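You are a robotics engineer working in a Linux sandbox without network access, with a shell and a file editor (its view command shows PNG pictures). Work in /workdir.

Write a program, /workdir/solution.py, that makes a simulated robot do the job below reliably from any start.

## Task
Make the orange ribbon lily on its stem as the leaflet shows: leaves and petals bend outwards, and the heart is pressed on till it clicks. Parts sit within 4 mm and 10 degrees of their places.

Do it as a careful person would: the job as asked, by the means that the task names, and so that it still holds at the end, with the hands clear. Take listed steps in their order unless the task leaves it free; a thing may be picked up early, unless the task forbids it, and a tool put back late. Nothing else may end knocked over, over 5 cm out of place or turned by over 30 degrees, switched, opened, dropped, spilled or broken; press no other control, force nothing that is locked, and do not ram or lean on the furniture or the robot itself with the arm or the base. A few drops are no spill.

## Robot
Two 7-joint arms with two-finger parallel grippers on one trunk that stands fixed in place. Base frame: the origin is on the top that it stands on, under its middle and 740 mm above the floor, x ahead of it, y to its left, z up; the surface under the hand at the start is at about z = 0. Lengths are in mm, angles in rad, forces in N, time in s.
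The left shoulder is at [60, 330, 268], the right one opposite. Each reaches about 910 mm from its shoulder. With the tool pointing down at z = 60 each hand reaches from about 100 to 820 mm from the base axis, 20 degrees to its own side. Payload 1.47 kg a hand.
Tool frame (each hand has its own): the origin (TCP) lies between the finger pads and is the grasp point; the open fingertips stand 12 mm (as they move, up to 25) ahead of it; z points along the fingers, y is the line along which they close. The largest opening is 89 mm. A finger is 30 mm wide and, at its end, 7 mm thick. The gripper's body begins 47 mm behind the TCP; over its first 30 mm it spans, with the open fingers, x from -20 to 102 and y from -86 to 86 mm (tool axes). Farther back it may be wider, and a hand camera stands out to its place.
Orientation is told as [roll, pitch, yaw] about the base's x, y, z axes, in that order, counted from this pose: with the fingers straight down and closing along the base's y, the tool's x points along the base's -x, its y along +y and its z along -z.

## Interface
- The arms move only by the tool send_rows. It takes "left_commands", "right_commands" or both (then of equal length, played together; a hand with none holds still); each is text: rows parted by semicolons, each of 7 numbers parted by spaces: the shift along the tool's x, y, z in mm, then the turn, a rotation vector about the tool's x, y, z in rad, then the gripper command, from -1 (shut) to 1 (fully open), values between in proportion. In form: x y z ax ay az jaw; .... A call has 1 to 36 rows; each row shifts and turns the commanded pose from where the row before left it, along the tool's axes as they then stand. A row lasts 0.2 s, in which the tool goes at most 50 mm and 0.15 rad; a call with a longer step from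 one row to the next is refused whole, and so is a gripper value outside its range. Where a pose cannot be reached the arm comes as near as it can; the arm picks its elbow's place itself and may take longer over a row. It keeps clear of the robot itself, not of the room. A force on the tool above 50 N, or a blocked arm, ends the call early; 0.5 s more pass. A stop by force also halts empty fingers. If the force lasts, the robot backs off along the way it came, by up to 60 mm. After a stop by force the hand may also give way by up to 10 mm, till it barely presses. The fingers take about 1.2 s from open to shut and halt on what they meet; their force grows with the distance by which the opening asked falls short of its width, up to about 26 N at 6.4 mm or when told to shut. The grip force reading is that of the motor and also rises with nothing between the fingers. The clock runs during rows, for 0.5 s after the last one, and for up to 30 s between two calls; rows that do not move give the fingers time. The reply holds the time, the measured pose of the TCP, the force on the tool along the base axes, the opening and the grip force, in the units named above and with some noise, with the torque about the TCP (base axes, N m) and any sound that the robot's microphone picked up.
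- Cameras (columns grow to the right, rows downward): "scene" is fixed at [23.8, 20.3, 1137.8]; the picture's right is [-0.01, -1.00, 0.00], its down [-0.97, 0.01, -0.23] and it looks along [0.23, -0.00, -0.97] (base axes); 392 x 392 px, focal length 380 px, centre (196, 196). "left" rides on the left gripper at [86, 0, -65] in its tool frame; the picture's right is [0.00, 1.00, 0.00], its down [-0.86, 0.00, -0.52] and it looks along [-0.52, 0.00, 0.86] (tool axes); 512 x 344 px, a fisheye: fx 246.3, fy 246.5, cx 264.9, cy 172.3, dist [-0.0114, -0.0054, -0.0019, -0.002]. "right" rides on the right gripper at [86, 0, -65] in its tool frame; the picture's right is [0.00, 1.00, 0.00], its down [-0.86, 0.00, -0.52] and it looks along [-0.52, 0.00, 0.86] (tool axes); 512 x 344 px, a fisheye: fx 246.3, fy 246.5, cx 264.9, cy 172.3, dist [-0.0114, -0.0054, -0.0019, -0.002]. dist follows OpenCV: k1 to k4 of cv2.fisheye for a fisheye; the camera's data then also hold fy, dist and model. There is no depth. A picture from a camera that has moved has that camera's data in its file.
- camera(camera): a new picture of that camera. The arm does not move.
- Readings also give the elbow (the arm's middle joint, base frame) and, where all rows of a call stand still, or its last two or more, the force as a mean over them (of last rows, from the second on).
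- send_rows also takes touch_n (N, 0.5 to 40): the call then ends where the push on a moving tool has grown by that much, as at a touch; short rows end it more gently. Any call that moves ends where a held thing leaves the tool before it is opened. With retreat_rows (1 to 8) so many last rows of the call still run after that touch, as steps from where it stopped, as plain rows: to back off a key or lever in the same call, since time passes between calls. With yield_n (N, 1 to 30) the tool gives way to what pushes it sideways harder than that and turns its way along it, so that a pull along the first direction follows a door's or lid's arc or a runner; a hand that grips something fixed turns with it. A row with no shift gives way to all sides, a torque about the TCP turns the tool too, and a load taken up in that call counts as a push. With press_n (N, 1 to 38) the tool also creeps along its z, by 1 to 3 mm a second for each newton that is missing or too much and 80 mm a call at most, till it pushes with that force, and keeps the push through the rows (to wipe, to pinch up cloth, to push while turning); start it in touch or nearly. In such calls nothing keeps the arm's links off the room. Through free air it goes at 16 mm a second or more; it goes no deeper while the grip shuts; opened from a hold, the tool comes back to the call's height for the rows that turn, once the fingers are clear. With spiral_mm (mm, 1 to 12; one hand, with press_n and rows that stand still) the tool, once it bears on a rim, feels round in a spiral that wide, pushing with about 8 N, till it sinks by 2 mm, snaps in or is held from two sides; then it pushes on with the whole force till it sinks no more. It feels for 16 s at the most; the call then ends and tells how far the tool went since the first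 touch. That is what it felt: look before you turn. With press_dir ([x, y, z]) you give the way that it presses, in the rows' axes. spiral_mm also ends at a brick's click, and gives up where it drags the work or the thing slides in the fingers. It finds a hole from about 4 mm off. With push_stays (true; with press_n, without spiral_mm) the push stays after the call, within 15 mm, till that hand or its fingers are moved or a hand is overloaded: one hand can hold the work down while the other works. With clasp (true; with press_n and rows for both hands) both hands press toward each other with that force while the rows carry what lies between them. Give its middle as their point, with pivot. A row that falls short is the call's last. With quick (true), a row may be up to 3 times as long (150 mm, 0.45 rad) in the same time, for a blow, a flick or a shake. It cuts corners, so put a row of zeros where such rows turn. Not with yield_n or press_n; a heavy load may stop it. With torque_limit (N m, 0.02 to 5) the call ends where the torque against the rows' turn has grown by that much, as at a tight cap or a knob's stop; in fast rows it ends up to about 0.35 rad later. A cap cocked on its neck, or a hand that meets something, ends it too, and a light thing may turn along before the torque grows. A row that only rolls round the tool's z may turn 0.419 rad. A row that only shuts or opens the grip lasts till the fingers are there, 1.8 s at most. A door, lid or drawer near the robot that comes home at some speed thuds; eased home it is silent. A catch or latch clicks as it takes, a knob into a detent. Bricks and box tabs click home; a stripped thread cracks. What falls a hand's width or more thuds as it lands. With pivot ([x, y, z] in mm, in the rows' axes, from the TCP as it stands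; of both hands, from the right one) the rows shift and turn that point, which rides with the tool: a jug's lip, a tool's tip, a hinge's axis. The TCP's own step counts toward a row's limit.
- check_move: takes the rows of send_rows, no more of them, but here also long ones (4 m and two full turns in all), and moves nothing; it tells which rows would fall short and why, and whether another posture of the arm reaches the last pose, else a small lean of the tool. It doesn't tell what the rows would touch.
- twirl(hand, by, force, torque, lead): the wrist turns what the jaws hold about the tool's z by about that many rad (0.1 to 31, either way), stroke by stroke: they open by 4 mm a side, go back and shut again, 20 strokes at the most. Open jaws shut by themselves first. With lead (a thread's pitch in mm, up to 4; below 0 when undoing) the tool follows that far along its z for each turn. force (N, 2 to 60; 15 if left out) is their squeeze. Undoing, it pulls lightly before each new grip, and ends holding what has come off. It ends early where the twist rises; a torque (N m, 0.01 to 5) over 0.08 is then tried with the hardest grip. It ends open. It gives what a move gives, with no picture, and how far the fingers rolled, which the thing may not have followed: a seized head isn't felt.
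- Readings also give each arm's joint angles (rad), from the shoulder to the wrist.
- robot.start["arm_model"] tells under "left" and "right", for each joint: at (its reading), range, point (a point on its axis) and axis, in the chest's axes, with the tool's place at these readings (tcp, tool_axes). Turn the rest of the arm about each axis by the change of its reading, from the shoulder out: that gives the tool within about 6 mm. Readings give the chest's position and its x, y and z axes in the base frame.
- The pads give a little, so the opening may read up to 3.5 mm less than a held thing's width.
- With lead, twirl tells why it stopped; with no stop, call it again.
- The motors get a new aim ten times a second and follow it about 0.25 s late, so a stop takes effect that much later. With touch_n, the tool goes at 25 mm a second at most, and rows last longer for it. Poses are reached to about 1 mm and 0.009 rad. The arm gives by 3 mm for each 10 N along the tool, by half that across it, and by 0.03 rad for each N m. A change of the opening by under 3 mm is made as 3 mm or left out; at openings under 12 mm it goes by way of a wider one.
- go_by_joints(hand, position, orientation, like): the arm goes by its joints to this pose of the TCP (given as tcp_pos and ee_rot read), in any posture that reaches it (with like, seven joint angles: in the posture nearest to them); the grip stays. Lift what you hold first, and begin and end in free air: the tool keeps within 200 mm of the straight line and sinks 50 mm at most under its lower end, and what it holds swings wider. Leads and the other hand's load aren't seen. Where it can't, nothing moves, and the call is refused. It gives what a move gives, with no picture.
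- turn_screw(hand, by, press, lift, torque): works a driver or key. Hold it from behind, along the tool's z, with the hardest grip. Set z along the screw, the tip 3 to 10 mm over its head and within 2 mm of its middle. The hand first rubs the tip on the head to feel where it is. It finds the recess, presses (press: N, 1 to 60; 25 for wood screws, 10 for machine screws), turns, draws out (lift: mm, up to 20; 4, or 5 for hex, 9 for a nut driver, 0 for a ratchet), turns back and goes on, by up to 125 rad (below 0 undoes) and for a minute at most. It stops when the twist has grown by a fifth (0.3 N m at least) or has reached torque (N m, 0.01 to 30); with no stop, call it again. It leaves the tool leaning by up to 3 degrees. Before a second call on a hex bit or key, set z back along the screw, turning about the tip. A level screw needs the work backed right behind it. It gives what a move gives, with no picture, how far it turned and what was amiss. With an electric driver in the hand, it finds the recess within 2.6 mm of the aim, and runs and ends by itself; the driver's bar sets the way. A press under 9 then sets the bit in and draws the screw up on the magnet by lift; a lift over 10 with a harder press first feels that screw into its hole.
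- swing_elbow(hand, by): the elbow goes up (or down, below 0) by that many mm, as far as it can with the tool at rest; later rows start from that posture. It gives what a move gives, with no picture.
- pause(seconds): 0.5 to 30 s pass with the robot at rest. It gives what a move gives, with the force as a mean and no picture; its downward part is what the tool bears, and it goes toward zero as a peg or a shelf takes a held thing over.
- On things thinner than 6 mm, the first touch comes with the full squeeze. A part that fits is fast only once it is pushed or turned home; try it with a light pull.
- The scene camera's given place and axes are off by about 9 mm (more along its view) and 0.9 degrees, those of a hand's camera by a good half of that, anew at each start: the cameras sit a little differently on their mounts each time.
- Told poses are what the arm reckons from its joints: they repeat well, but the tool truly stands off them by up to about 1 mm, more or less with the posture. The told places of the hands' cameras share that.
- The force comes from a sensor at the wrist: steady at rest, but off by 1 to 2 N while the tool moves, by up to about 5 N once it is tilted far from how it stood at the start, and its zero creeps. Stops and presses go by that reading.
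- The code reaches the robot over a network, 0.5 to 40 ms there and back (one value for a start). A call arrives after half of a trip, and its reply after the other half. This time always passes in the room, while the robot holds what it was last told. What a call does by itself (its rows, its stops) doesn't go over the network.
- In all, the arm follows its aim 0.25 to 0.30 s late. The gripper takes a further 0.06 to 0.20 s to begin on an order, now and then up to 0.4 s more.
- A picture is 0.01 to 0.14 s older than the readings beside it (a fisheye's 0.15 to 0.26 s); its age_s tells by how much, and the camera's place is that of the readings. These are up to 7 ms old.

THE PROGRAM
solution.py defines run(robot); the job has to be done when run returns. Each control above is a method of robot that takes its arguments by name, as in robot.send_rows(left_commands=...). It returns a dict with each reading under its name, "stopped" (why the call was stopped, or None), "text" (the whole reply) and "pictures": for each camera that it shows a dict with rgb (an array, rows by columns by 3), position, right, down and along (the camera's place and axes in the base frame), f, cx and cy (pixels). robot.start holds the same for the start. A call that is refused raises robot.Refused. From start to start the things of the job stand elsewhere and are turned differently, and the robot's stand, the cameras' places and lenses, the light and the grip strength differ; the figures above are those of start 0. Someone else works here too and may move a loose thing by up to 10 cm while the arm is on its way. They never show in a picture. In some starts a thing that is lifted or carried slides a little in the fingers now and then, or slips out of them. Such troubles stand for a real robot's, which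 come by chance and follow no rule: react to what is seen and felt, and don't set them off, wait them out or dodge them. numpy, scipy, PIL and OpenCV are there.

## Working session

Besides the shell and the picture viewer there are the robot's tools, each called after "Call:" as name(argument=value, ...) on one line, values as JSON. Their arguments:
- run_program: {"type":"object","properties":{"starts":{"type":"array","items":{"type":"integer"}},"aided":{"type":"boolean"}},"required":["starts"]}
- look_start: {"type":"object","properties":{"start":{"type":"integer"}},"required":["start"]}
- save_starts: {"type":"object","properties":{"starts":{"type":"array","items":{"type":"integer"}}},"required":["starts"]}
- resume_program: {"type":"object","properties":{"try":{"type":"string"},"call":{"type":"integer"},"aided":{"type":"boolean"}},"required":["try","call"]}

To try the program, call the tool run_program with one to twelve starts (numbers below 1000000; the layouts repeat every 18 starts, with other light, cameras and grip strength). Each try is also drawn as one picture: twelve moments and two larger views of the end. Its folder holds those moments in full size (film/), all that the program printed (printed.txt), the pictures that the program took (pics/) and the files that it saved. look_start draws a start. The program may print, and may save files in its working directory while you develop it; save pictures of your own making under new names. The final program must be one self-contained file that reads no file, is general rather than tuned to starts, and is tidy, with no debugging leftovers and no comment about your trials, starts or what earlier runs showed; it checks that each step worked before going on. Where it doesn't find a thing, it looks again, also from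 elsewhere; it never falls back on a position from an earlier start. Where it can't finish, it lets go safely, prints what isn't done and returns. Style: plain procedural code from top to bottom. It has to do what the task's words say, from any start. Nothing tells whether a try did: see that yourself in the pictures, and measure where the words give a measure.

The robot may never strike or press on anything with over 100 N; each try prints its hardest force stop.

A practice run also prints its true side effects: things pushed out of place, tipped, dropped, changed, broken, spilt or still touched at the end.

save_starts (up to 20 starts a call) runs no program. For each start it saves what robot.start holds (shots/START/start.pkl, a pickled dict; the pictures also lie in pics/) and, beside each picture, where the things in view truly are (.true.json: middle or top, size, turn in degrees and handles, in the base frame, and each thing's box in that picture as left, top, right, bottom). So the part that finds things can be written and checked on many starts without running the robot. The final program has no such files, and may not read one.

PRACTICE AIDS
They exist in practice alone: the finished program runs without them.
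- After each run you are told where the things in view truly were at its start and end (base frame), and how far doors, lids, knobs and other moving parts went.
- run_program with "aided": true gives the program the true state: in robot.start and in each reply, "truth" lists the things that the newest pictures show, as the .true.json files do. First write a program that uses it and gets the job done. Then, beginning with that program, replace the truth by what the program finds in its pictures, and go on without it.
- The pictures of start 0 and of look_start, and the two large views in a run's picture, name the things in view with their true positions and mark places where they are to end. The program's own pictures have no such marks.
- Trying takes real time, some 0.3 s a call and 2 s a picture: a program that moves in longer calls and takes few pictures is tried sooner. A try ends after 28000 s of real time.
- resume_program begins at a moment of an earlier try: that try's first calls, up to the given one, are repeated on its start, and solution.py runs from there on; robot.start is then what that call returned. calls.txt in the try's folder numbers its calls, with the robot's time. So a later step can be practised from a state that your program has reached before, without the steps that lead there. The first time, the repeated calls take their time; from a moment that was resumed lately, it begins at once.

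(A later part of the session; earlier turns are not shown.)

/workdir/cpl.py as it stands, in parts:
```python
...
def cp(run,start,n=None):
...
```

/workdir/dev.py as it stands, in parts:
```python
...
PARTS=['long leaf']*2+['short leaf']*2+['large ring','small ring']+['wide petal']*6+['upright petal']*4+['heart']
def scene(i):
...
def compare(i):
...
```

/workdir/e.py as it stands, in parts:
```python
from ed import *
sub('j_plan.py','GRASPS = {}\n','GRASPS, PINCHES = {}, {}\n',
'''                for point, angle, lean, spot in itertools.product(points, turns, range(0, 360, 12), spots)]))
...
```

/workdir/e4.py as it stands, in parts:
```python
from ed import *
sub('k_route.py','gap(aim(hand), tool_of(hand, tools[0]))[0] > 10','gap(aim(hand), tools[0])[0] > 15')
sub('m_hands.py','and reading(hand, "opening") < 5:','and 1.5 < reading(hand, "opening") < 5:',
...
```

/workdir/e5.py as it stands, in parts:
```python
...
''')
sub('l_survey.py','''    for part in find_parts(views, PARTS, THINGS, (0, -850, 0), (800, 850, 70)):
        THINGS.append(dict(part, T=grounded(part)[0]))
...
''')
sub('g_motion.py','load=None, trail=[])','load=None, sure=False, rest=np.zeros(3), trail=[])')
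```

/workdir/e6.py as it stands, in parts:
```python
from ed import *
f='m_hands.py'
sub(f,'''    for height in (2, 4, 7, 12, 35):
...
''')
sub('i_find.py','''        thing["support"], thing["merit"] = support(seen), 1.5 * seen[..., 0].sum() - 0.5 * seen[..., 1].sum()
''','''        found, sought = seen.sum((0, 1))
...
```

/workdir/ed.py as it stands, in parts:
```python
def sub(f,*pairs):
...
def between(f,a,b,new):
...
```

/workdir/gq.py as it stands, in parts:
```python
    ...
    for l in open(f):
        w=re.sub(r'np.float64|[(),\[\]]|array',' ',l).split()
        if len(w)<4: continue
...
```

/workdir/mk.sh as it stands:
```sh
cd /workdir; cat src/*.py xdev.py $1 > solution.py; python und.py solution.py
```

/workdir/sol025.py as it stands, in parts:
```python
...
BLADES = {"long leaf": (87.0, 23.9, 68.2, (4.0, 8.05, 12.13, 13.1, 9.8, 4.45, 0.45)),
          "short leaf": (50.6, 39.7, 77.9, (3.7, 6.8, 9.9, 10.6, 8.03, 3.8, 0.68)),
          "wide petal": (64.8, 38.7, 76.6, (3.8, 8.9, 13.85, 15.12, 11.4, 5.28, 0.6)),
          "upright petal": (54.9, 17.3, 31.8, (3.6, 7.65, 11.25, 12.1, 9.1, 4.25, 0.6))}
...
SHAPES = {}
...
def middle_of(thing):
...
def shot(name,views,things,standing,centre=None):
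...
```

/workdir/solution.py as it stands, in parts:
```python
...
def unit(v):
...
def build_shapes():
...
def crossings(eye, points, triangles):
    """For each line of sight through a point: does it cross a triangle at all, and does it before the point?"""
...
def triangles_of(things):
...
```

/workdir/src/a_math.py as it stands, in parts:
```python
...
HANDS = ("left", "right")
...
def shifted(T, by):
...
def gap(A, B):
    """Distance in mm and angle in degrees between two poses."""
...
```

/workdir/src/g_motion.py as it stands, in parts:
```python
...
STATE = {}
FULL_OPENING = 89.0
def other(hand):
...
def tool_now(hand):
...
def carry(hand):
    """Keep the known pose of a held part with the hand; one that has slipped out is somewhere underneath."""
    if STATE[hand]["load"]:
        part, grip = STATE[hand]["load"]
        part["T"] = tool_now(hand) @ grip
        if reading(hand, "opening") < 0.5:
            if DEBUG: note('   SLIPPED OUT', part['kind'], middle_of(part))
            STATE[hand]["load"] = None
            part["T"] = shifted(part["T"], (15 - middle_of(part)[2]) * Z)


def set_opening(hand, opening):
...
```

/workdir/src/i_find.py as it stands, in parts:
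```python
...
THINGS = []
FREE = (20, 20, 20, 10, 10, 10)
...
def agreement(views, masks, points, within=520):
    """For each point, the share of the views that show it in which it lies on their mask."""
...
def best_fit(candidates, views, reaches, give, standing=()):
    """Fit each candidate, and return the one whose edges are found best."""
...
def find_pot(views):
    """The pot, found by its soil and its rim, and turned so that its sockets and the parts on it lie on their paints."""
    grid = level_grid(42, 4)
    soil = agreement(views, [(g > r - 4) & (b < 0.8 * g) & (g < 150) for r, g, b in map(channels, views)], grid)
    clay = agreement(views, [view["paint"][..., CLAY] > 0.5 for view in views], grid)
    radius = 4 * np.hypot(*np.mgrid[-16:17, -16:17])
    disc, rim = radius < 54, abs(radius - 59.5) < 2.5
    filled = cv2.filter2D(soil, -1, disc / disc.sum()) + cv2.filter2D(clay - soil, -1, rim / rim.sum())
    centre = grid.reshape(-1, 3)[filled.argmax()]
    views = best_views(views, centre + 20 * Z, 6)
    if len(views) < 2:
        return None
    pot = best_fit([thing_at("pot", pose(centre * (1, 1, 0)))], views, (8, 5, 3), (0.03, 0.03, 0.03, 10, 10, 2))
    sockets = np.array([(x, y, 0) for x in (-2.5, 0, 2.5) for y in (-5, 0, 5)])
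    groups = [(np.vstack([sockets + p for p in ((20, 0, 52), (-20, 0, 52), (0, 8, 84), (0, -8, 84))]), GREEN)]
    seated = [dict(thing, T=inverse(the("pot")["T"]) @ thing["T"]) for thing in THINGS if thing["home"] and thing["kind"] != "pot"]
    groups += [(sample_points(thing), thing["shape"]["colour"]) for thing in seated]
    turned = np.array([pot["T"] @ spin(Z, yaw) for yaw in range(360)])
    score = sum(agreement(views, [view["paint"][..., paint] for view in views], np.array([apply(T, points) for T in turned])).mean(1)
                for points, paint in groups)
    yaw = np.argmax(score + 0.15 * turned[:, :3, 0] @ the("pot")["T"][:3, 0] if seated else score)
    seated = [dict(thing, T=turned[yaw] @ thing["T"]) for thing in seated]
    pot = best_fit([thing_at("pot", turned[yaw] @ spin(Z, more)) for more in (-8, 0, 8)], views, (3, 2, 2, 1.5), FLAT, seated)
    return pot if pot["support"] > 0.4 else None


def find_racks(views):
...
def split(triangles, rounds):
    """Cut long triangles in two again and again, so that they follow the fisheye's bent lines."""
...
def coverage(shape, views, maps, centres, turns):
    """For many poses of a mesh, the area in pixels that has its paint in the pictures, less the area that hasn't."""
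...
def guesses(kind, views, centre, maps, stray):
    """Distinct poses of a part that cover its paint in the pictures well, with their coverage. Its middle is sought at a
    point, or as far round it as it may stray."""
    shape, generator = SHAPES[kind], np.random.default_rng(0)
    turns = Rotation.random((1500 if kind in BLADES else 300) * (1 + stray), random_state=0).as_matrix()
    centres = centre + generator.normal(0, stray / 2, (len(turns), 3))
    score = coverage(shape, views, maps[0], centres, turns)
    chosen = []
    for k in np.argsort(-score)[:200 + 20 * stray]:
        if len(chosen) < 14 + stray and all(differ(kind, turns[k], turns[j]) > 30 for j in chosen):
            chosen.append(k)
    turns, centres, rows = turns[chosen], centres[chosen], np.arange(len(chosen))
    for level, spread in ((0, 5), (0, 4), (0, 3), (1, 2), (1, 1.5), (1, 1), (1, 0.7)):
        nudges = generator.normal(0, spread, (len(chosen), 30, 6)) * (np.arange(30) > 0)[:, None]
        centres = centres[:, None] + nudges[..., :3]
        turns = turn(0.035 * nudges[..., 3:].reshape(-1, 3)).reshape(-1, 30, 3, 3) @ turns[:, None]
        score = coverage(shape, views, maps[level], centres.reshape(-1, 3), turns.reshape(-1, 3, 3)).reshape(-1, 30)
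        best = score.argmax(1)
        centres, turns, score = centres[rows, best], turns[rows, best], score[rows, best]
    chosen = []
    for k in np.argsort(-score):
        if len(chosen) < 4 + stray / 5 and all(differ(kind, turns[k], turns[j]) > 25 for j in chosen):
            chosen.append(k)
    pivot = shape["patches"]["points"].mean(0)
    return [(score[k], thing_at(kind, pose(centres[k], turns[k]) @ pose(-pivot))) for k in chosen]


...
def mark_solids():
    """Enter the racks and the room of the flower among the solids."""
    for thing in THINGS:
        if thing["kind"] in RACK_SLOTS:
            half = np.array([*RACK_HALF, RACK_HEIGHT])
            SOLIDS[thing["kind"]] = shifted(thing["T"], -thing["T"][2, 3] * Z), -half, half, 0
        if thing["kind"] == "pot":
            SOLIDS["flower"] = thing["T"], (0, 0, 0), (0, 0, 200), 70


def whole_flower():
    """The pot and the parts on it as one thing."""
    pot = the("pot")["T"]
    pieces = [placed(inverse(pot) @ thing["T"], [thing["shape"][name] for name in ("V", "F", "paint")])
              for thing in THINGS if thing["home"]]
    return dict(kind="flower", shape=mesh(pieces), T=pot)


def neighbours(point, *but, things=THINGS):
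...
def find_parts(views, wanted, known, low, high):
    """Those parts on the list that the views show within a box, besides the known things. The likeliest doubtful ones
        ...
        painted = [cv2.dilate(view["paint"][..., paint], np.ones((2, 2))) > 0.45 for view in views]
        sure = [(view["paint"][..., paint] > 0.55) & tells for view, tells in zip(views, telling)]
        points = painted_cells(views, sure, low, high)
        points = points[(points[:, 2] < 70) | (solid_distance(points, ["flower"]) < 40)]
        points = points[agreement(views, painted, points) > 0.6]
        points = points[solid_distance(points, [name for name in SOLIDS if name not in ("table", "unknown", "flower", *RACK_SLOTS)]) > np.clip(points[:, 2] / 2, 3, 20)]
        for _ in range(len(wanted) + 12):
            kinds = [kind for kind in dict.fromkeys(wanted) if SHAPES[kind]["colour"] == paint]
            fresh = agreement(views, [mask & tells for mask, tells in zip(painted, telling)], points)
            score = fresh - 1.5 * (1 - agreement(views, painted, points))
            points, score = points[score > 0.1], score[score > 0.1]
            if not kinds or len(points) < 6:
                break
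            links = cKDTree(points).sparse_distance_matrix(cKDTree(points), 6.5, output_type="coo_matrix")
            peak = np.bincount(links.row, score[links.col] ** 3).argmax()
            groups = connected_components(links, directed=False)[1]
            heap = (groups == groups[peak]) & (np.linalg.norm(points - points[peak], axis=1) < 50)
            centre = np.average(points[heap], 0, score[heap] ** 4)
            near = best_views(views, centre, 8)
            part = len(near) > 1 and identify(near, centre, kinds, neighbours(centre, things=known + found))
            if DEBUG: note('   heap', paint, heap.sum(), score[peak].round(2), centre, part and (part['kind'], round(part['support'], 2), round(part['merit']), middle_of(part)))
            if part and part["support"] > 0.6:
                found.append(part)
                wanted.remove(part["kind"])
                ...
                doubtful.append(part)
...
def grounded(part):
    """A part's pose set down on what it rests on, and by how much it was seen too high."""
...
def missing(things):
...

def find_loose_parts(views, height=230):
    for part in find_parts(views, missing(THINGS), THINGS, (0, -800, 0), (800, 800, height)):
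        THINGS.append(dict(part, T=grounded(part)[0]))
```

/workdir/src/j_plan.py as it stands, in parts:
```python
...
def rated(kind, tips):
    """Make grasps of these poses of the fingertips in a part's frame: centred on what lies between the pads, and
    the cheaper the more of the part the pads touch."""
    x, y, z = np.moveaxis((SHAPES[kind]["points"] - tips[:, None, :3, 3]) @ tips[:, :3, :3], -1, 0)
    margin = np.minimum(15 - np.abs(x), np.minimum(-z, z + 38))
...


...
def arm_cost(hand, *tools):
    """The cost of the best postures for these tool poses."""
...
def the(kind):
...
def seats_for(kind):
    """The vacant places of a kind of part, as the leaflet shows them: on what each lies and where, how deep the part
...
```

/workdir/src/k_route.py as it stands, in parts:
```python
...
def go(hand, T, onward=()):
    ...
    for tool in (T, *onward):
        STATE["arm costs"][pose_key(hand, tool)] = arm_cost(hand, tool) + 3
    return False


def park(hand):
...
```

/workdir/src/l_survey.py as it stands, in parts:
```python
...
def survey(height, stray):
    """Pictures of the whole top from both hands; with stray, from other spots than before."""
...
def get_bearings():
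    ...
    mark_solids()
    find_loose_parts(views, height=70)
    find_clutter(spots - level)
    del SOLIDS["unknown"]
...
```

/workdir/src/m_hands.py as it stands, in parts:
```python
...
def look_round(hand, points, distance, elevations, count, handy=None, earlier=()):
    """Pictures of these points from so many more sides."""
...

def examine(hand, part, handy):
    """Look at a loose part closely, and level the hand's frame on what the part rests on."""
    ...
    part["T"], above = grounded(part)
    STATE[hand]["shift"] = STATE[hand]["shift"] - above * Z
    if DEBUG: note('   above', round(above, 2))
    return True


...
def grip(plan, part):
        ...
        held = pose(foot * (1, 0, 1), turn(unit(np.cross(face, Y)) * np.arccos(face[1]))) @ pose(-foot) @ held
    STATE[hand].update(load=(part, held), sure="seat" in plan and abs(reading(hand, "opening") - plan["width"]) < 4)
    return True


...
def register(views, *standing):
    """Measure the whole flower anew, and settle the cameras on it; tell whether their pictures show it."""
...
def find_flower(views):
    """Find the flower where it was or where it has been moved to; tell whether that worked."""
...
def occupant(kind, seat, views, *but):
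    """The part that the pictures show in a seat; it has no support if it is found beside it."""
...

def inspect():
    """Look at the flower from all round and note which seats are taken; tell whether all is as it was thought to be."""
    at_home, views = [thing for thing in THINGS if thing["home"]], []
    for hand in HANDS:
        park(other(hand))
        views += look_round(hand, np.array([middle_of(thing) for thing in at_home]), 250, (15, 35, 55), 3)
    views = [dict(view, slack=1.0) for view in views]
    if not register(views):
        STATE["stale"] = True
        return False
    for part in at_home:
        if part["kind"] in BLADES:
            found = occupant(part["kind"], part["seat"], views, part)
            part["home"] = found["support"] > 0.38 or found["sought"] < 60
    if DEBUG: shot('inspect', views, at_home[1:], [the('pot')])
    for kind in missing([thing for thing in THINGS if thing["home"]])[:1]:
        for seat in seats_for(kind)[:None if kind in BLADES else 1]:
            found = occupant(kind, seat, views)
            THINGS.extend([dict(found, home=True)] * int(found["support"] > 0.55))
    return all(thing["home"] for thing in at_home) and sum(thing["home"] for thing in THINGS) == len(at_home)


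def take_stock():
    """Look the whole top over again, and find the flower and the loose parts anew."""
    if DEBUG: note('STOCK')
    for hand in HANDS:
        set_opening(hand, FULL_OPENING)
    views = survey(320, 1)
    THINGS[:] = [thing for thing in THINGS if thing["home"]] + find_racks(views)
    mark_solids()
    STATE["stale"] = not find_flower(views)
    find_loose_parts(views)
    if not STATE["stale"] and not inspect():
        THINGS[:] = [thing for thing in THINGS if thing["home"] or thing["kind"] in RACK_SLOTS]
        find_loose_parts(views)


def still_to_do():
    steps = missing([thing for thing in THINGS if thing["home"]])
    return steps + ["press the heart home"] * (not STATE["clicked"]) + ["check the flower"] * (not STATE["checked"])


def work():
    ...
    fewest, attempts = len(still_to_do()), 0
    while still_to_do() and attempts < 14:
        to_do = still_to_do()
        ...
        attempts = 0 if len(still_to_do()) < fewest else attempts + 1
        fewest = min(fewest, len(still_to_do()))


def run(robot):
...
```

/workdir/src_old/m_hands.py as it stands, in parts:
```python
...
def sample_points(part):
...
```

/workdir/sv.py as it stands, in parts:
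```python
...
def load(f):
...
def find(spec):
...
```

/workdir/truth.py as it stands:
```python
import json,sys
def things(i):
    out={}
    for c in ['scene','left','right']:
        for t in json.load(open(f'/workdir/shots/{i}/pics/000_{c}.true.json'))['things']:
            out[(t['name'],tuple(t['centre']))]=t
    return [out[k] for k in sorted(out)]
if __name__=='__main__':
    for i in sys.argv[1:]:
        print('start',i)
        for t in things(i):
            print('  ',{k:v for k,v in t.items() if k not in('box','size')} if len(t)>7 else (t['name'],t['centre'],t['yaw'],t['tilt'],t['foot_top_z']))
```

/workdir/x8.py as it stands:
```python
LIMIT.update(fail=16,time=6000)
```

```bash
cd /workdir; cat > e7.py <<'EOF'
from ed import *
sub('i_find.py','''            fresh = agreement(views, [mask & tells for mask, tells in zip(painted, telling)], points)
            score = fresh - 1.5 * (1 - agreement(views, painted, points))
''','''            fresh = [mask & tells for mask, tells in zip(painted, telling)]
            score = agreement(views, fresh, points) - 1.5 * (1 - agreement(views, painted, points))
''','''            if part and part["support"] > 0.6:
''','''            if DEBUG and part: note('      fresh heap', agreement(views, fresh, sample_points(part)).mean().round(2))
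            part = part and agreement(views, fresh, sample_points(part)).mean() > 0.3 and part
            if part and part["support"] > 0.6:
''','''    score = coverage(shape, views, maps[0], centres, turns)
''','''    score = np.concatenate([coverage(shape, views, maps[0], centres[k::1 + stray], turns[k::1 + stray])[:, None]
                            for k in range(1 + stray)], 1).ravel()
''','''def find_loose_parts(views, height=230):
    for part in find_parts(views, missing(THINGS), THINGS, (0, -800, 0), (800, 800, height)):
        THINGS.append(dict(part, T=grounded(part)[0]))
''','''def at_home():
    return [thing for thing in THINGS if thing["home"]]


def enter_parts(views, kinds, low, high, failures=0):
    """Find parts of these kinds within a box, and enter them among the things."""
    for part in find_parts(views, kinds, THINGS, np.maximum(low, (0, -800, 0)), np.minimum(high, (800, 800, 230))):
        THINGS.append(dict(part, T=grounded(part)[0], failures=failures))
''')
sub('l_survey.py','    find_loose_parts(views, height=70)\n','    enter_parts(views, PARTS, -np.inf, (np.inf, np.inf, 70))\n')
sub('j_plan.py','''    x, y, z = np.moveaxis((SHAPES[kind]["points"] - tips''','''    if len(tips) > 100:
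        return rated(kind, tips[:100]) + rated(kind, tips[100:])
    x, y, z = np.moveaxis((SHAPES[kind]["points"] - tips''','''for thing in THINGS if thing["home"]])
    # The heart''','''for thing in at_home()])
    # The heart''')
sub('i_find.py','''              for thing in THINGS if thing["home"]]
    return dict(kind="flower"''','''              for thing in at_home()]
    return dict(kind="flower"''','''for thing in THINGS if thing["home"] and thing["kind"] != "pot"]''','''for thing in at_home() if thing["kind"] != "pot"]''')
sub('k_route.py','arm_cost(hand, tool) + 3','arm_cost(hand, tool) + 10')
sub('g_motion.py','''        part["T"] = tool_now(hand) @ grip
''','''        part["T"] = tool_now(hand) @ grip
        if "held thing" in (STATE["reply"]["stopped"] or ""):
            STATE["reply"] = STATE["robot"].pause(seconds=1.5)
''')
f='m_hands.py'
sub(f,'''def examine(''','''def follow_neighbours(views, part):
    """Measure anew the loose parts round a part, forget those that are gone, and enter those that have turned up."""
    centre = sample_points(part).mean(0)
    for near in [thing for thing in neighbours(centre, part) if thing["kind"] in PARTS and not thing["home"]]:
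        if np.linalg.norm(sample_points(near) - centre, axis=1).min() < 70:
            found = best_fit([dict(near)], views, (8, 5, 3, 2, 1.5), FREE, neighbours(centre, near))
            if DEBUG: note('   neighbour', near['kind'], round(found['support'], 2), round(found['sought']), np.array(gap(found['T'], near['T'])))
            if found["support"] > 0.6:
                near["T"] = grounded(found)[0]
            elif found["support"] < 0.5 and found["sought"] > 100:
                THINGS[:] = [thing for thing in THINGS if thing is not near]
    enter_parts(views, missing([*at_home(), part]), centre - 80, centre + 80, failures=1)


def examine(''','''    STATE[hand]["shift"] = STATE[hand]["shift"] - above * Z
''','''    STATE[hand]["shift"] = STATE[hand]["shift"] - above * Z
    follow_neighbours([dict(view, camera=shifted(view["camera"], -above * Z)) for view in views], part)
''','''plan["width"]) < 4)''','''plan["width"]) < 2.5)''',
'''    for thing in THINGS:
        if thing["home"]:
            thing["T"] = change @ thing["T"]
''','''    for thing in at_home():
        thing["T"] = change @ thing["T"]
''','''    steps = missing([thing for thing in THINGS if thing["home"]])
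    return steps + ''','''    return missing(at_home()) + ''','''and attempts < 14:''','''and attempts < 20:''',
'''        fewest = min(fewest, len(still_to_do()))
''','''        fewest = min(fewest, len(still_to_do()))
        STATE["stale"] |= attempts % 6 == 5
''')
between(f,'def inspect(','def still_to_do(','''def inspect():
    """Look at the flower from all round and note which seats are taken; tell whether all is as it was thought to be."""
    seated, views = at_home(), []
    for hand in HANDS:
        park(other(hand))
        views += look_round(hand, np.array([middle_of(thing) for thing in seated]), 250, (15, 35, 55), 3)
    views = [dict(view, slack=1.0) for view in views]
    if not register(views):
        STATE["stale"] = True
        return False
    for part in seated:
        if part["kind"] in BLADES:
            found = occupant(part["kind"], part["seat"], views, part)
            part["home"] = found["support"] > 0.38 or found["sought"] < 60
    if DEBUG: shot('inspect', views, seated[1:], [the('pot')])
    for kind in missing(at_home())[:1]:
        for seat in seats_for(kind)[:None if kind in BLADES else 1]:
            found = occupant(kind, seat, views)
            if found["support"] > 0.55:
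                THINGS.append(dict(found, home=True))
    return all(thing["home"] for thing in seated) and len(at_home()) == len(seated)


def take_stock():
    """Look the whole top over again, and find the flower and the loose parts anew."""
    if DEBUG: note('STOCK')
    for hand in HANDS:
        set_opening(hand, FULL_OPENING)
    views = survey(320, 1)
    racks = find_racks(views)
    STATE["stale"] = not find_flower(views)
    for last in (False, True):
        THINGS[:] = at_home() + racks
        mark_solids()
        enter_parts(views, missing(THINGS), -np.inf, np.inf, failures=1)
        if last or STATE["stale"] or inspect():
            break


''')
EOF
python e7.py; sh mk.sh x8.py; sed -n 60,80p dev.py; cat > t17.py <<'EOF'
from dev import *
DEBUG=True; N=[]
def note(*a): N.append(a)
for i in map(int,sys.argv[1:]):
    N.clear(); t=time.time(); V=scene(i); mark_solids(); enter_parts(V,PARTS,-np.inf,(np.inf,np.inf,70))
    L=[(a[-1],b[-1]) for a,b in zip(N,N[1:]) if 'fresh' in b[0]]
    print(i,len(THINGS),round(time.time()-t),'min fresh of good',min(f for p,f in L if p[1]>.6 and f>.3),'rejected',[(p[0],float(p[1]),float(f)) for p,f in L if p[1]>.42 and p[2]>70 and f<=.3],compare(i),flush=True)
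EOF
export OMP_NUM_THREADS=1 OPENBLAS_NUM_THREADS=1; timeout 560 python t17.py 0 1 2 3 4 6 7 8 > o1 2>&1 & timeout 560 python t17.py 9 11 12 13 14 15 16 17 > o2 2>&1; wait; cat o1 o2 | sed 's/np.float64//g' | cut -c1-250
```

```text
def world(i):
    V=scene(i); THINGS.extend(thing_at(*t) for t in pickle.load(open(f'/workdir/cache/parts{i}.pkl','rb')))
    for p in THINGS[3:]:
        W=apply(p['T'],p['shape']['V']); 
        if abs(W[:,2].min())<2.5: p['T'][2,3]-=W[:,2].min()-.3
        if p['kind']=='heart': p['T']=frame(p['T'][:3,3],p['T'][:3,2],Z)
    mark_solids(); SOLIDS.pop('unknown')
    if not GRASPS: build_grasps()
    return V
Traceback (most recent call last):
  File "/workdir/t17.py", line 7, in <module>
    print(i,len(THINGS),round(time.time()-t),'min fresh of good',min(f for p,f in L if p[1]>.6 and f>.3),'rejected',[(p[0],float(p[1]),float(f)) for p,f in L if p[1]>.42 and p[2]>70 and f<=.3],compare(i),flush=True)
                                                                 ~~~^^^^^^^^^^^^^^^^^^^^^^^^^^^^^^^^^^^^
ValueError: min() iterable argument is empty
Traceback (most recent call last):
  File "/workdir/t17.py", line 7, in <module>
    print(i,len(THINGS),round(time.time()-t),'min fresh of good',min(f for p,f in L if p[1]>.6 and f>.3),'rejected',[(p[0],float(p[1]),float(f)) for p,f in L if p[1]>.42 and p[2]>70 and f<=.3],compare(i),flush=True)
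                                                                 ~~~^^^^^^^^^^^^^^^^^^^^^^^^^^^^^^^^^^^^
ValueError: min() iterable argument is empty
```

```bash
cd /workdir; sed -i 's/^DEBUG=True; N=\[\]/import dev; dev.DEBUG=True; N=[]/; s/^def note(\*a): N.append(a)/dev.note=lambda *a: N.append(a)/' t17.py; export OMP_NUM_THREADS=1 OPENBLAS_NUM_THREADS=1; timeout 560 python t17.py 0 1 2 3 4 6 7 8 > o1 2>&1 & timeout 560 python t17.py 9 11 12 13 14 15 16 17 > o2 2>&1; wait; cat o1 o2 | sed 's/np.float64//g' | cut -c1-250
```

```text
Traceback (most recent call last):
  File "/workdir/t17.py", line 5, in <module>
    N.clear(); t=time.time(); V=scene(i); mark_solids(); enter_parts(V,PARTS,-np.inf,(np.inf,np.inf,70))
                                                         ~~~~~~~~~~~^^^^^^^^^^^^^^^^^^^^^^^^^^^^^^^^^^^^
  File "/workdir/src/i_find.py", line 359, in enter_parts
    for part in find_parts(views, kinds, THINGS, np.maximum(low, (0, -800, 0)), np.minimum(high, (800, 800, 230))):
                ~~~~~~~~~~^^^^^^^^^^^^^^^^^^^^^^^^^^^^^^^^^^^^^^^^^^^^^^^^^^^^^^^^^^^^^^^^^^^^^^^^^^^^^^^^^^^^^^^^
  File "/workdir/src/i_find.py", line 305, in find_parts
    part = len(near) > 1 and identify(near, centre, kinds, neighbours(centre, things=known + found))
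                             ~~~~~~~~^^^^^^^^^^^^^^^^^^^^^^^^^^^^^^^^^^^^^^^^^^^^^^^^^^^^^^^^^^^^^^^
  File "/workdir/src/i_find.py", line 270, in identify
    best = best_fit(candidates, views, (5, 3, 2, 2), FREE, standing)
  File "/workdir/src/i_find.py", line 43, in best_fit
    seen = fit([thing], [dict(view) for view in views], reaches, [give], standing)
  File "/workdir/src/d_vision.py", line 182, in fit
    if DEBUG: LAST[:] = views
              ^^^^
NameError: name 'LAST' is not defined
Traceback (most recent call last):
  File "/workdir/t17.py", line 5, in <module>
    N.clear(); t=time.time(); V=scene(i); mark_solids(); enter_parts(V,PARTS,-np.inf,(np.inf,np.inf,70))
                                                         ~~~~~~~~~~~^^^^^^^^^^^^^^^^^^^^^^^^^^^^^^^^^^^^
  File "/workdir/src/i_find.py", line 359, in enter_parts
    for part in find_parts(views, kinds, THINGS, np.maximum(low, (0, -800, 0)), np.minimum(high, (800, 800, 230))):
                ~~~~~~~~~~^^^^^^^^^^^^^^^^^^^^^^^^^^^^^^^^^^^^^^^^^^^^^^^^^^^^^^^^^^^^^^^^^^^^^^^^^^^^^^^^^^^^^^^^
  File "/workdir/src/i_find.py", line 305, in find_parts
    part = len(near) > 1 and identify(near, centre, kinds, neighbours(centre, things=known + found))
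                             ~~~~~~~~^^^^^^^^^^^^^^^^^^^^^^^^^^^^^^^^^^^^^^^^^^^^^^^^^^^^^^^^^^^^^^^
  File "/workdir/src/i_find.py", line 270, in identify
    best = best_fit(candidates, views, (5, 3, 2, 2), FREE, standing)
  File "/workdir/src/i_find.py", line 43, in best_fit
    seen = fit([thing], [dict(view) for view in views], reaches, [give], standing)
  File "/workdir/src/d_vision.py", line 182, in fit
    if DEBUG: LAST[:] = views
              ^^^^
NameError: name 'LAST' is not defined
```

```bash
cd /workdir; echo 'LAST=[]' >> dev.py; export OMP_NUM_THREADS=1 OPENBLAS_NUM_THREADS=1; timeout 560 python t17.py 0 1 2 3 4 6 7 8 > o1 2>&1 & timeout 560 python t17.py 9 11 12 13 14 15 16 17 > o2 2>&1; wait; cat o1 o2 | sed 's/np.float64//g' | cut -c1-250 | tail -20
```

```text
0 20 32 min fresh of good 0.53 rejected [] []
1 20 33 min fresh of good 0.61 rejected [] [('small ring', [257.0, 332.0, 21.0], 1.5, 0, 6, 0, (0.83))]
2 19 41 min fresh of good 0.57 rejected [('upright petal', 0.79, 0.28)] [('long leaf', [182.0, -164.0, 2.0], 3.3, 70, 66, 95, (0.69)), ('upright petal', [464.0, -173.0, 9.0], 4.7, 76, 32, 10, (0.59))]
3 20 33 min fresh of good 0.6 rejected [] []
4 19 40 min fresh of good 0.6 rejected [('upright petal', 0.54, 0.3), ('upright petal', 0.51, 0.0), ('upright petal', 0.88, 0.0), ('upright petal', 0.77, 0.01), ('upright petal', 0.58, 0.0), ('upright petal', 0.76, 0.01)] [('upright petal', [498.0, -
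6 20 31 min fresh of good 0.62 rejected [] [('long leaf', [493.0, -388.0, 2.0], 4.8, 70, 63, 97, (0.78))]
7 20 35 min fresh of good 0.63 rejected [] []
8 20 37 min fresh of good 0.62 rejected [] [('small ring', [222.0, 195.0, 14.0], 0.5, 90, 90, 45, (0.77))]
9 20 39 min fresh of good 0.57 rejected [] []
11 20 36 min fresh of good 0.46 rejected [] [('large ring', [219.0, 410.0, 18.0], 1.8, 33, 33, -9, (0.77))]
12 20 34 min fresh of good 0.54 rejected [] []
13 20 29 min fresh of good 0.52 rejected [] []
14 20 35 min fresh of good 0.6 rejected [] [('small ring', [251.0, 436.0, 7.0], 0.5, 180, 179, 9, (0.9))]
15 20 34 min fresh of good 0.56 rejected [] []
16 20 33 min fresh of good 0.61 rejected [] []
17 20 40 min fresh of good 0.51 rejected [] []
```

```bash
cd /workdir; sed -i 's/sample_points(part)).mean() > 0.3 and part/sample_points(part)).mean() > 0.15 and part/' src/i_find.py; sed -i 's/f<=.3\]/f<=.15]/' t17.py; cat >> t17.py <<'EOF'
    for p,f in L:
        if p[1]>.42 and (f<.5 or p[1]<.7): print('  ',p[0],float(p[1]),p[2],p[3].round(),f)
EOF
export OMP_NUM_THREADS=1 OPENBLAS_NUM_THREADS=1; timeout 560 python t17.py 2 > o1 2>&1 & timeout 560 python t17.py 4 > o2 2>&1; wait; cat o1 o2 | sed 's/np.float64//g' | cut -c1-350 | tail -30
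cat > t18.py <<'EOF'
from sv import *
import dev; dev.DEBUG=True; N=[]; dev.note=lambda *a: N.append(a)
from cpl import cp
import re
run,start=map(int,sys.argv[1:3]); lines=open(f'runs/{run:03d}_start{start}/log.txt').read().split('\n')
for a in lines:
    if ' above ' not in a: continue
    n=int(a.split()[0])
    if n>1150: break
    cp(run,start,n); views,things,standing,_=load(find(f'{run}/{start}:{n}r')); part=min((t for t in THINGS if t['kind']==things[0]['kind']),key=lambda t:gap(t['T'],things[0]['T'])[0]); part['T']=things[0]['T']
    k=list(THINGS); N.clear(); t=time.time(); follow_neighbours(views,part)
    new=[t for t in THINGS if not any(t is x for x in k)]; gone=[t for t in k if not any(t is x for x in THINGS)]
    print(start,n,part['kind'][:7],round(time.time()-t),'heaps',sum('heap' in a[0] and 'fresh' not in a[0] for a in N),*[f'{a[1][:4]}{a[2]}/{a[3]}/{a[4][0]:.1f}' for a in N if 'neigh' in a[0]],*[('NEW',t['kind'],middle_of(t).round(),round(t['support'],2)) for t in new],*[('GONE',t['kind'],middle_of(t).round()) for t in gone],flush=True)
EOF
(python t18.py 25 22 | head -7; python t18.py 25 21) > o1 2>&1 & (python t18.py 25 20; python t18.py 25 30)  > o2 2>&1; wait; cat o1 o2 | sed 's/np.float64//g' | grep -v 'heaps 0$' | cut -c1-200
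```

```text
2 20 44 min fresh of good 0.57 rejected [] [('long leaf', [182.0, -164.0, 2.0], 3.3, 70, 66, 95, (0.69)), ('upright petal', [464.0, -173.0, 9.0], 4.7, 76, 32, 10, (0.59))]
   upright petal 0.43 42 [  26. -641.    9.] 0.85
   upright petal 0.59 144 [ 466. -173.    5.] 0.38
   upright petal 0.79 439 [464. -55.   8.] 0.28
   long leaf 0.69 377 [ 184. -166.    2.] 0.81
4 20 44 min fresh of good 0.6 rejected [('upright petal', 0.51, 0.0), ('upright petal', 0.88, 0.0), ('upright petal', 0.77, 0.01), ('upright petal', 0.58, 0.0), ('upright petal', 0.76, 0.01)] [('upright petal', [498.0, -41.0, 9.0], 10.2, 75, 46, 3, (0.54))]
   wide petal 0.49 74 [  21. -540.   17.] 0.91
   upright petal 0.43 52 [ 131. -465.   11.] 0.61
   upright petal 0.43 40 [  31. -544.   21.] 0.94
   upright petal 0.54 160 [501. -42.  -1.] 0.3
   upright petal 0.51 86 [344. 712.  11.] 0.0
   upright petal 0.88 147 [436. 316.   3.] 0.0
   upright petal 0.77 96 [486. 559.   9.] 0.01
   upright petal 0.58 126 [347. 711.  14.] 0.0
   upright petal 0.76 101 [480. 561.   8.] 0.01
22 194 long le 2 heaps 3 shor0.84/318/1.1 ('NEW', 'upright petal', array([498., -42.,  10.]), (0.83))
22 264 short l 1 heaps 2 ('NEW', 'upright petal', array([498., -41.,  10.]), (0.85))
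22 288 short l 1 heaps 2
22 352 short l 1 heaps 1 ('NEW', 'upright petal', array([500., -41.,   3.]), (0.94))
22 368 short l 1 heaps 2 ('NEW', 'upright petal', array([500., -40.,   3.]), (0.81))
22 384 short l 1 heaps 2 ('NEW', 'upright petal', array([499., -40.,   3.]), (0.82))
Traceback (most recent call last):
  File "/workdir/t18.py", line 13, in <module>
    print(start,n,part['kind'][:7],round(time.time()-t),'heaps',sum('heap' in a[0] and 'fresh' not in a[0] for a in N),*[f'{a[1][:4]}{a[2]}/{a[3]}/{a[4][0]:.1f}' for a in N if 'neigh' in a[0]],*[('NEW
    ~~~~~^^^^^^^^^^^^^^^^^^^^^^^^^^^^^^^^^^^^^^^^^^^^^^^^^^^^^^^^^^^^^^^^^^^^^^^^^^^^^^^^^^^^^^^^^^^^^^^^^^^^^^^^^^^^^^^^^^^^^^^^^^^^^^^^^^^^^^^^^^^^^^^^^^^^^^^^^^^^^^^^^^^^^^^^^^^^^^^^^^^^^^^^^^^^^^^
BrokenPipeError: [Errno 32] Broken pipe
Exception ignored on flushing sys.stdout:
BrokenPipeError: [Errno 32] Broken pipe
21 205 long le 0 heaps 0 shor0.85/291/1.9
21 275 short l 11 heaps 12
21 387 short l 2 heaps 2
21 461 large r 5 heaps 5
20 91 long le 1 heaps 1
20 195 long le 5 heaps 9 shor0.81/322/2.1 ('NEW', 'upright petal', array([462., -55.,  10.]), (0.84)) ('NEW', 'upright petal', array([ 463., -171.,   10.]), (0.6))
20 366 short l 2 heaps 3 ('NEW', 'upright petal', array([ 463., -171.,    9.]), (0.51))
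20 442 large r 0 heaps 2
30 204 long le 0 heaps 0 shor0.85/318/1.2
30 411 short l 1 heaps 1
30 482 large r 5 heaps 5
30 581 small r 0 heaps 0 wide0.89/546/0.8
30 906 wide pe 1 heaps 2
```

```bash
cd /workdir; cat > m1.py <<'EOF'
from sv import *
from cpl import cp
import tracemalloc,resource
def peak(name,f,*a,**k):
    tracemalloc.reset_peak(); t=time.time(); r=f(*a,**k); c,p=tracemalloc.get_traced_memory(); print(name,'now',c>>20,'peak',p>>20,'rss',resource.getrusage(0).ru_maxrss>>10,round(time.time()-t,1),flush=True); return r
tracemalloc.start()
build_shapes(); peak('grasps',build_grasps)
cp(25,24,1159); views,things,standing,_=load(find('25/24:1286m'))
print(peak('reg',register,views,things[0])); p=things[0]; c=middle_of(p)
r=peak('stray',identify,views,c,[p['kind']],neighbours(c,p),25); print(r['support'],gap(r['T'],p['T']))
p=next(t for t in THINGS if t['kind']=='upright petal')
peak('plan',plan_pick,p,HANDS)
sights=np.random.normal(0,1,(24,3)); cover=triangles_of([(t['shape'],t['T']) for t in THINGS]); print(len(cover))
peak('look',lambda:[crossings(c+200*unit(s),sample_points(things[0]),cover) for s in sights])
EOF
OMP_NUM_THREADS=1 OPENBLAS_NUM_THREADS=1 python m1.py; sh mk.sh x8.py; cp solution.py sol026.py
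```

```text
grasps now 6 peak 23 rss 161 3.5
reg now 23 peak 41 rss 161 0.5
True
stray now 23 peak 65 rss 180 2.5
0.7526766595289078 (np.float64(0.24327061928314989), np.float64(1.3519428509487768))
plan now 24 peak 48 rss 180 9.6
5670
look now 24 peak 26 rss 180 0.1
```

Call:
run_program(starts=[33,34,35,36,37,38,39,40,42,43,44,45])

```text
start 33: the simulator could not run this start; take another

start 34: the simulator could not run this start; take another

start 35: the simulator could not run this start; take another

start 36: the simulator could not run this start; take another

start 37: the program did not end by itself; ended at 131 s after 78 calls; force stops 0; side effects: none; picture: runs/026_start37/film.png
truly, at the start (base frame, mm): flower pot middle [319.0, -30.0, 86.0], turned 66.0 degrees; long satin leaf middle [294.0, -159.0, 2.0], turned 37.0 degrees; long satin leaf middle [427.0, -271.0, 41.0], turned 0.0 degrees; short satin leaf middle [417.0, -329.0, 25.0], turned 0.0 degrees; short satin leaf middle [382.0, -530.0, 3.0], turned 85.0 degrees; large petal ring middle [348.0, 138.0, 21.0], turned -47.0 degrees; wide satin petal middle [169.0, 42.0, 1.0], turned -64.0 degrees; wide satin petal middle [347.0, 240.0, 30.0], turned 0.0 degrees; wide satin petal middle [562.0, 270.0, 1.0], turned 78.0 degrees; wide satin petal middle [293.0, 419.0, 1.0], turned 104.0 degrees; wide satin petal middle [111.0, 138.0, 1.0], turned 170.0 degrees; wide satin petal middle [419.0, 132.0, 8.0], turned 135.0 degrees; small petal ring middle [257.0, 332.0, 21.0], turned -180.0 degrees; upright satin petal middle [200.0, -342.0, 9.0], turned -121.0 degrees; upright satin petal middle [323.0, -271.0, 38.0], turned 0.0 degrees; upright satin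 petal middle [323.0, -329.0, 38.0], turned 0.0 degrees
truly, at the end (base frame, mm): flower pot middle [319.0, -30.0, 86.0], turned 66.0 degrees; long satin leaf middle [294.0, -159.0, 2.0], turned 37.0 degrees; long satin leaf middle [427.0, -271.0, 41.0], turned 0.0 degrees; short satin leaf middle [417.0, -329.0, 25.0], turned 0.0 degrees; short satin leaf middle [382.0, -530.0, 3.0], turned 85.0 degrees; large petal ring middle [348.0, 138.0, 21.0], turned -47.0 degrees; wide satin petal middle [169.0, 42.0, 1.0], turned -64.0 degrees; wide satin petal middle [347.0, 240.0, 30.0], turned 0.0 degrees; wide satin petal middle [562.0, 270.0, 1.0], turned 78.0 degrees; wide satin petal middle [293.0, 419.0, 1.0], turned 104.0 degrees; wide satin petal middle [111.0, 138.0, 1.0], turned 170.0 degrees; wide satin petal middle [419.0, 132.0, 8.0], turned 135.0 degrees; small petal ring middle [257.0, 332.0, 21.0], turned -180.0 degrees; upright satin petal middle [200.0, -342.0, 9.0], turned -121.0 degrees; upright satin petal middle [323.0, -271.0, 38.0], turned 0.0 degrees; upright satin petal middle [323.0, -329.0, 38.0], turned 0.0 degrees

start 38: the simulator could not run this start; take another

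start 39: the simulator could not run this start; take another

start 40: the simulator could not run this start; take another

start 42: the simulator could not run this start; take another

start 43: the simulator could not run this start; take another

start 44: the simulator could not run this start; take another

start 45: the simulator could not run this start; take another
```

```bash
cd /workdir; ls; ls runs | tail -20; ls runs/026_start37; tail -5 runs/026_start37/calls.txt; cat runs/026_start37/printed.txt | tail -20
```

```text
ba.py
ba_006_start0_left.pkl
ba_006_start0_right.pkl
ba_006_start18_left.pkl
ba_006_start18_right.pkl
ba_left.pkl
ba_right.pkl
cache
cpl.py
dev.py
dg.sh
e.py
e1.py
e2.py
e3.py
e4.py
e5.py
e6.py
e7.py
ed.py
fing.pkl
fv_006_start0_left.pkl
fv_006_start0_right.pkl
fv_006_start18_left.pkl
fv_006_start18_right.pkl
geo.py
gq.py
lg.sh
m1.py
mk.sh
mont.py
o1
o2
off.py
par0.pkl
par1.pkl
par2.pkl
par3.pkl
par_pot.pkl
par_rest.pkl
par_wide.pkl
pics
runs
shots
shp.py
shp2.py
shp3.py
sim.py
sm.py
sol016.py
sol023.py
sol025.py
sol026.py
solution.py
src
src_old
st.py
start0
sv.py
sw.py
sw2.py
sw3.py
t.py
t10.py
t11.py
t12.py
t13.py
t14.py
t15.py
t16.py
t17.py
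t18.py
t2.py
t3.py
t4.py
t5.py
t6.py
t7.py
t8.py
t9.py
truth.py
und.py
v
why.sh
x1.py
x10.py
x11.py
x2.py
x3.py
x4.py
x5.py
x6.py
x7.py
x8.py
x9.py
xdev.py
xl2.py
xlib.py
025_start24
025_start25
025_start26
025_start27
025_start29
025_start30
025_start31
025_start32
026_start33
026_start34
026_start35
026_start36
026_start37
026_start38
026_start39
026_start40
026_start42
026_start43
026_start44
026_start45
calls.txt
film
film.png
log.txt
pics
printed.txt
solution.py
74 127.9 s send_rows
75 127.9 s camera
76 130.2 s go_by_joints
77 131.4 s send_rows
78 131.4 s camera
```

```bash
cd /workdir; cat mk.sh; cat xdev.py; cat x8.py; cat x11.py; wc -l src/*.py; free -m; df -h . | tail -1; du -sh runs
```

```text
cd /workdir; cat src/*.py xdev.py $1 > solution.py; python und.py solution.py


# dev overlay
import pickle,sys,time,os,traceback
DEBUG=True
np.set_printoptions(precision=2,suppress=True,linewidth=250)
LAST=[]; SWINGS=[]
T0=time.time(); LIMIT={'fail':6,'time':4000}; COUNT={'rounds':0,'done':0}
class Enough(Exception): pass
def note(*a):
    with open('log.txt','a') as f: print(f"{STATE['robot'].n:5d} {time.time()-T0:5.0f}",*a,file=f)
class Counted:
    def __init__(s,r): s.r=r; s.n=0; s.start=r.start; s.Refused=r.Refused
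    def __getattr__(s,k):
        f=getattr(s.r,k)
        def g(**a):
            s.n+=1
            try: out=f(**a)
            except s.Refused as e: s.n-=1; note('   REFUSED',k,str(e)[:120]); raise
            if out.get('stopped'): note('   STOPPED',k,out['stopped'][:140])
            snd=[l for l in out.get('text','').split('\n') if 'sound' in l.lower() or 'heard' in l.lower()]
            if snd: note('   SOUND',snd)
            return out
        return g
def slim(v): return {k:(x.astype(np.uint8) if k=='rgb' else x) for k,x in v.items() if k not in('paint','open')}
def bare(ts): return [{k:x for k,x in t.items() if k!='shape'} for t in ts]
def shot(name,views,things,standing,centre=None):
    os.makedirs('shots',exist_ok=True)
    views=LAST if name=='measure' else views
    pickle.dump(([slim(v) for v in views],bare(things),bare(standing),centre),open(next(f for k in range(99) for f in [f"shots/{STATE['robot'].n:05d}_{name}{k or ''}.pkl"] if not os.path.exists(f)),'wb'))
def checkpoint(name):
    os.makedirs('cp',exist_ok=True)
    open(f'cp/{name}.pkl','wb').write(pickle.dumps(({k:v for k,v in STATE.items() if k not in('robot','reply','arm costs')},{k:v for k,v in STATE['reply'].items() if k!='pictures'},bare(THINGS),SOLIDS,ARMS,STATE['robot'].n)))
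def restore(robot,path):
    st,reply,th,so,ar,n=pickle.load(open(path,'rb')); build_shapes(); build_grasps()
    STATE.update(st); STATE.update({'robot':robot,'reply':reply,'arm costs':{}}); robot.n=n; THINGS[:]=[dict(t,shape=SHAPES[t['kind']]) for t in th]; SOLIDS.update(so); ARMS.update(ar)
def progress(to_do):
    checkpoint(f"{STATE['robot'].n:05d}"); COUNT.setdefault('first',len(to_do))
    if COUNT['rounds']-(COUNT['first']-len(to_do))>=LIMIT['fail'] or time.time()-T0>LIMIT['time'] or COUNT['first']-len(to_do)>=LIMIT.get('parts',99): raise Enough()
    COUNT['rounds']+=1
_still=still_to_do
def still_to_do(): return [k for k in _still() if k not in LIMIT.get('skip',())]
_go=go
def go(hand,T,onward=()):
    ok=_go(hand,T,onward)
    if not ok: note('   no way',hand,sys._getframe(1).f_code.co_name,T[:3,3],T[:3,2])
    return ok
_run=run
def guarded(f,*a):
    try: f(*a)
    except Enough: print('enough')
    except Exception: note(traceback.format_exc()); print(traceback.format_exc()[-300:])
    pickle.dump(SWINGS,open('swings.pkl','wb')); print('refused',sum(s[3] is None for s in SWINGS),'of',len(SWINGS),end=' ')
    print('home',sum(t['home'] for t in THINGS)-1,'rounds',COUNT['rounds'],'calls',STATE['robot'].n,'real',round(time.time()-T0))
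def run(robot): guarded(_run,Counted(robot))
LIMIT.update(fail=16,time=6000)
LIMIT.update(fail=3,time=3000,parts=2)
_work=work
def work():
    try: _work()
    except Enough: pass
    take_stock(); note([ (t['kind'],t['home']) for t in THINGS]); follow_flower('left')
    t=[t for t in THINGS if t['home']][-1]; t['home']=False; THINGS[:]=[x for x in THINGS if x is not t]; note('inspect',inspect(),still_to_do()[:2])
    install(the('heart')) if False else None
    h=pick_up(next(t for t in THINGS if t['kind']=='short leaf')); note('show',show_part(h)); note('over',hand_over(h))
    73 src/a_math.py
    67 src/b_mesh.py
   147 src/c_shapes.py
   198 src/d_vision.py
   108 src/e_arms.py
    95 src/f_room.py
   135 src/g_motion.py
   124 src/h_sight.py
   360 src/i_find.py
   333 src/j_plan.py
   224 src/k_route.py
    49 src/l_survey.py
   568 src/m_hands.py
  2481 total
               total        used        free      shared  buff/cache   available
Mem:            3984         320        3716          13         144        3664
Swap:              0           0           0
/dev/vda        252G  8.2G   73G  11% /
6.6G	runs
```

```bash
cd /workdir; ls runs/026_start33 runs/026_start37/film runs/026_start37/pics | head -80; cat runs/026_start37/log.txt; cat runs/026_start33/printed.txt
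```

```text
runs/026_start33:
log.txt
pics
printed.txt
solution.py

runs/026_start37/film:
00_0s.png
01_12s.png
02_23s.png
03_35s.png
04_48s.png
05_59s.png
06_66s.png
07_77s.png
08_87s.png
09_100s.png
10_119s.png
11_131s.png

runs/026_start37/pics:
000_left.json
000_left.png
000_right.json
000_right.png
000_scene.json
000_scene.png
008_left.json
008_left.png
012_left.json
012_left.png
016_left.json
016_left.png
020_left.json
020_left.png
024_left.json
024_left.png
027_left.json
027_left.png
031_left.json
031_left.png
035_left.json
035_left.png
039_left.json
039_left.png
042_left.json
042_left.png
046_left.json
046_left.png
050_left.json
050_left.png
058_right.json
058_right.png
062_right.json
062_right.png
066_right.json
066_right.png
070_right.json
070_right.png
074_right.json
074_right.png
077_right.json
077_right.png
081_right.json
081_right.png
084_right.json
084_right.png
088_right.json
088_right.png
091_right.json
091_right.png
095_right.json
095_right.png
098_right.json
098_right.png
   78   134    heap 1 2494 1.0 [  30.71 -774.79   33.48] ('wide petal', np.float64(0.33), 2, array([  11.7 , -788.38,    8.27]))
   78   134       fresh heap 0.66
   78   140    heap 1 2456 1.0 [  34.23 -699.6    18.82] ('wide petal', np.float64(0.51), 73, array([  29.21, -704.79,   10.9 ]))
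   78   140       fresh heap 0.88
   78   148    heap 1 1456 1.0 [109.54 138.89  15.32] ('wide petal', np.float64(0.89), 334, array([111.05, 138.38,   0.78]))
   78   148       fresh heap 0.94
   78   156    heap 1 2924 1.0 [ 115.87 -694.07   19.22] ('wide petal', np.float64(0.4), 42, array([ 112.16, -703.06,    5.36]))
   78   156       fresh heap 0.94
   78   163    heap 1 2450 1.0 [ 128.51 -707.86   42.2 ] ('wide petal', np.float64(0.39), 31, array([ 117.16, -703.01,    5.68]))
   78   163       fresh heap 0.95
```

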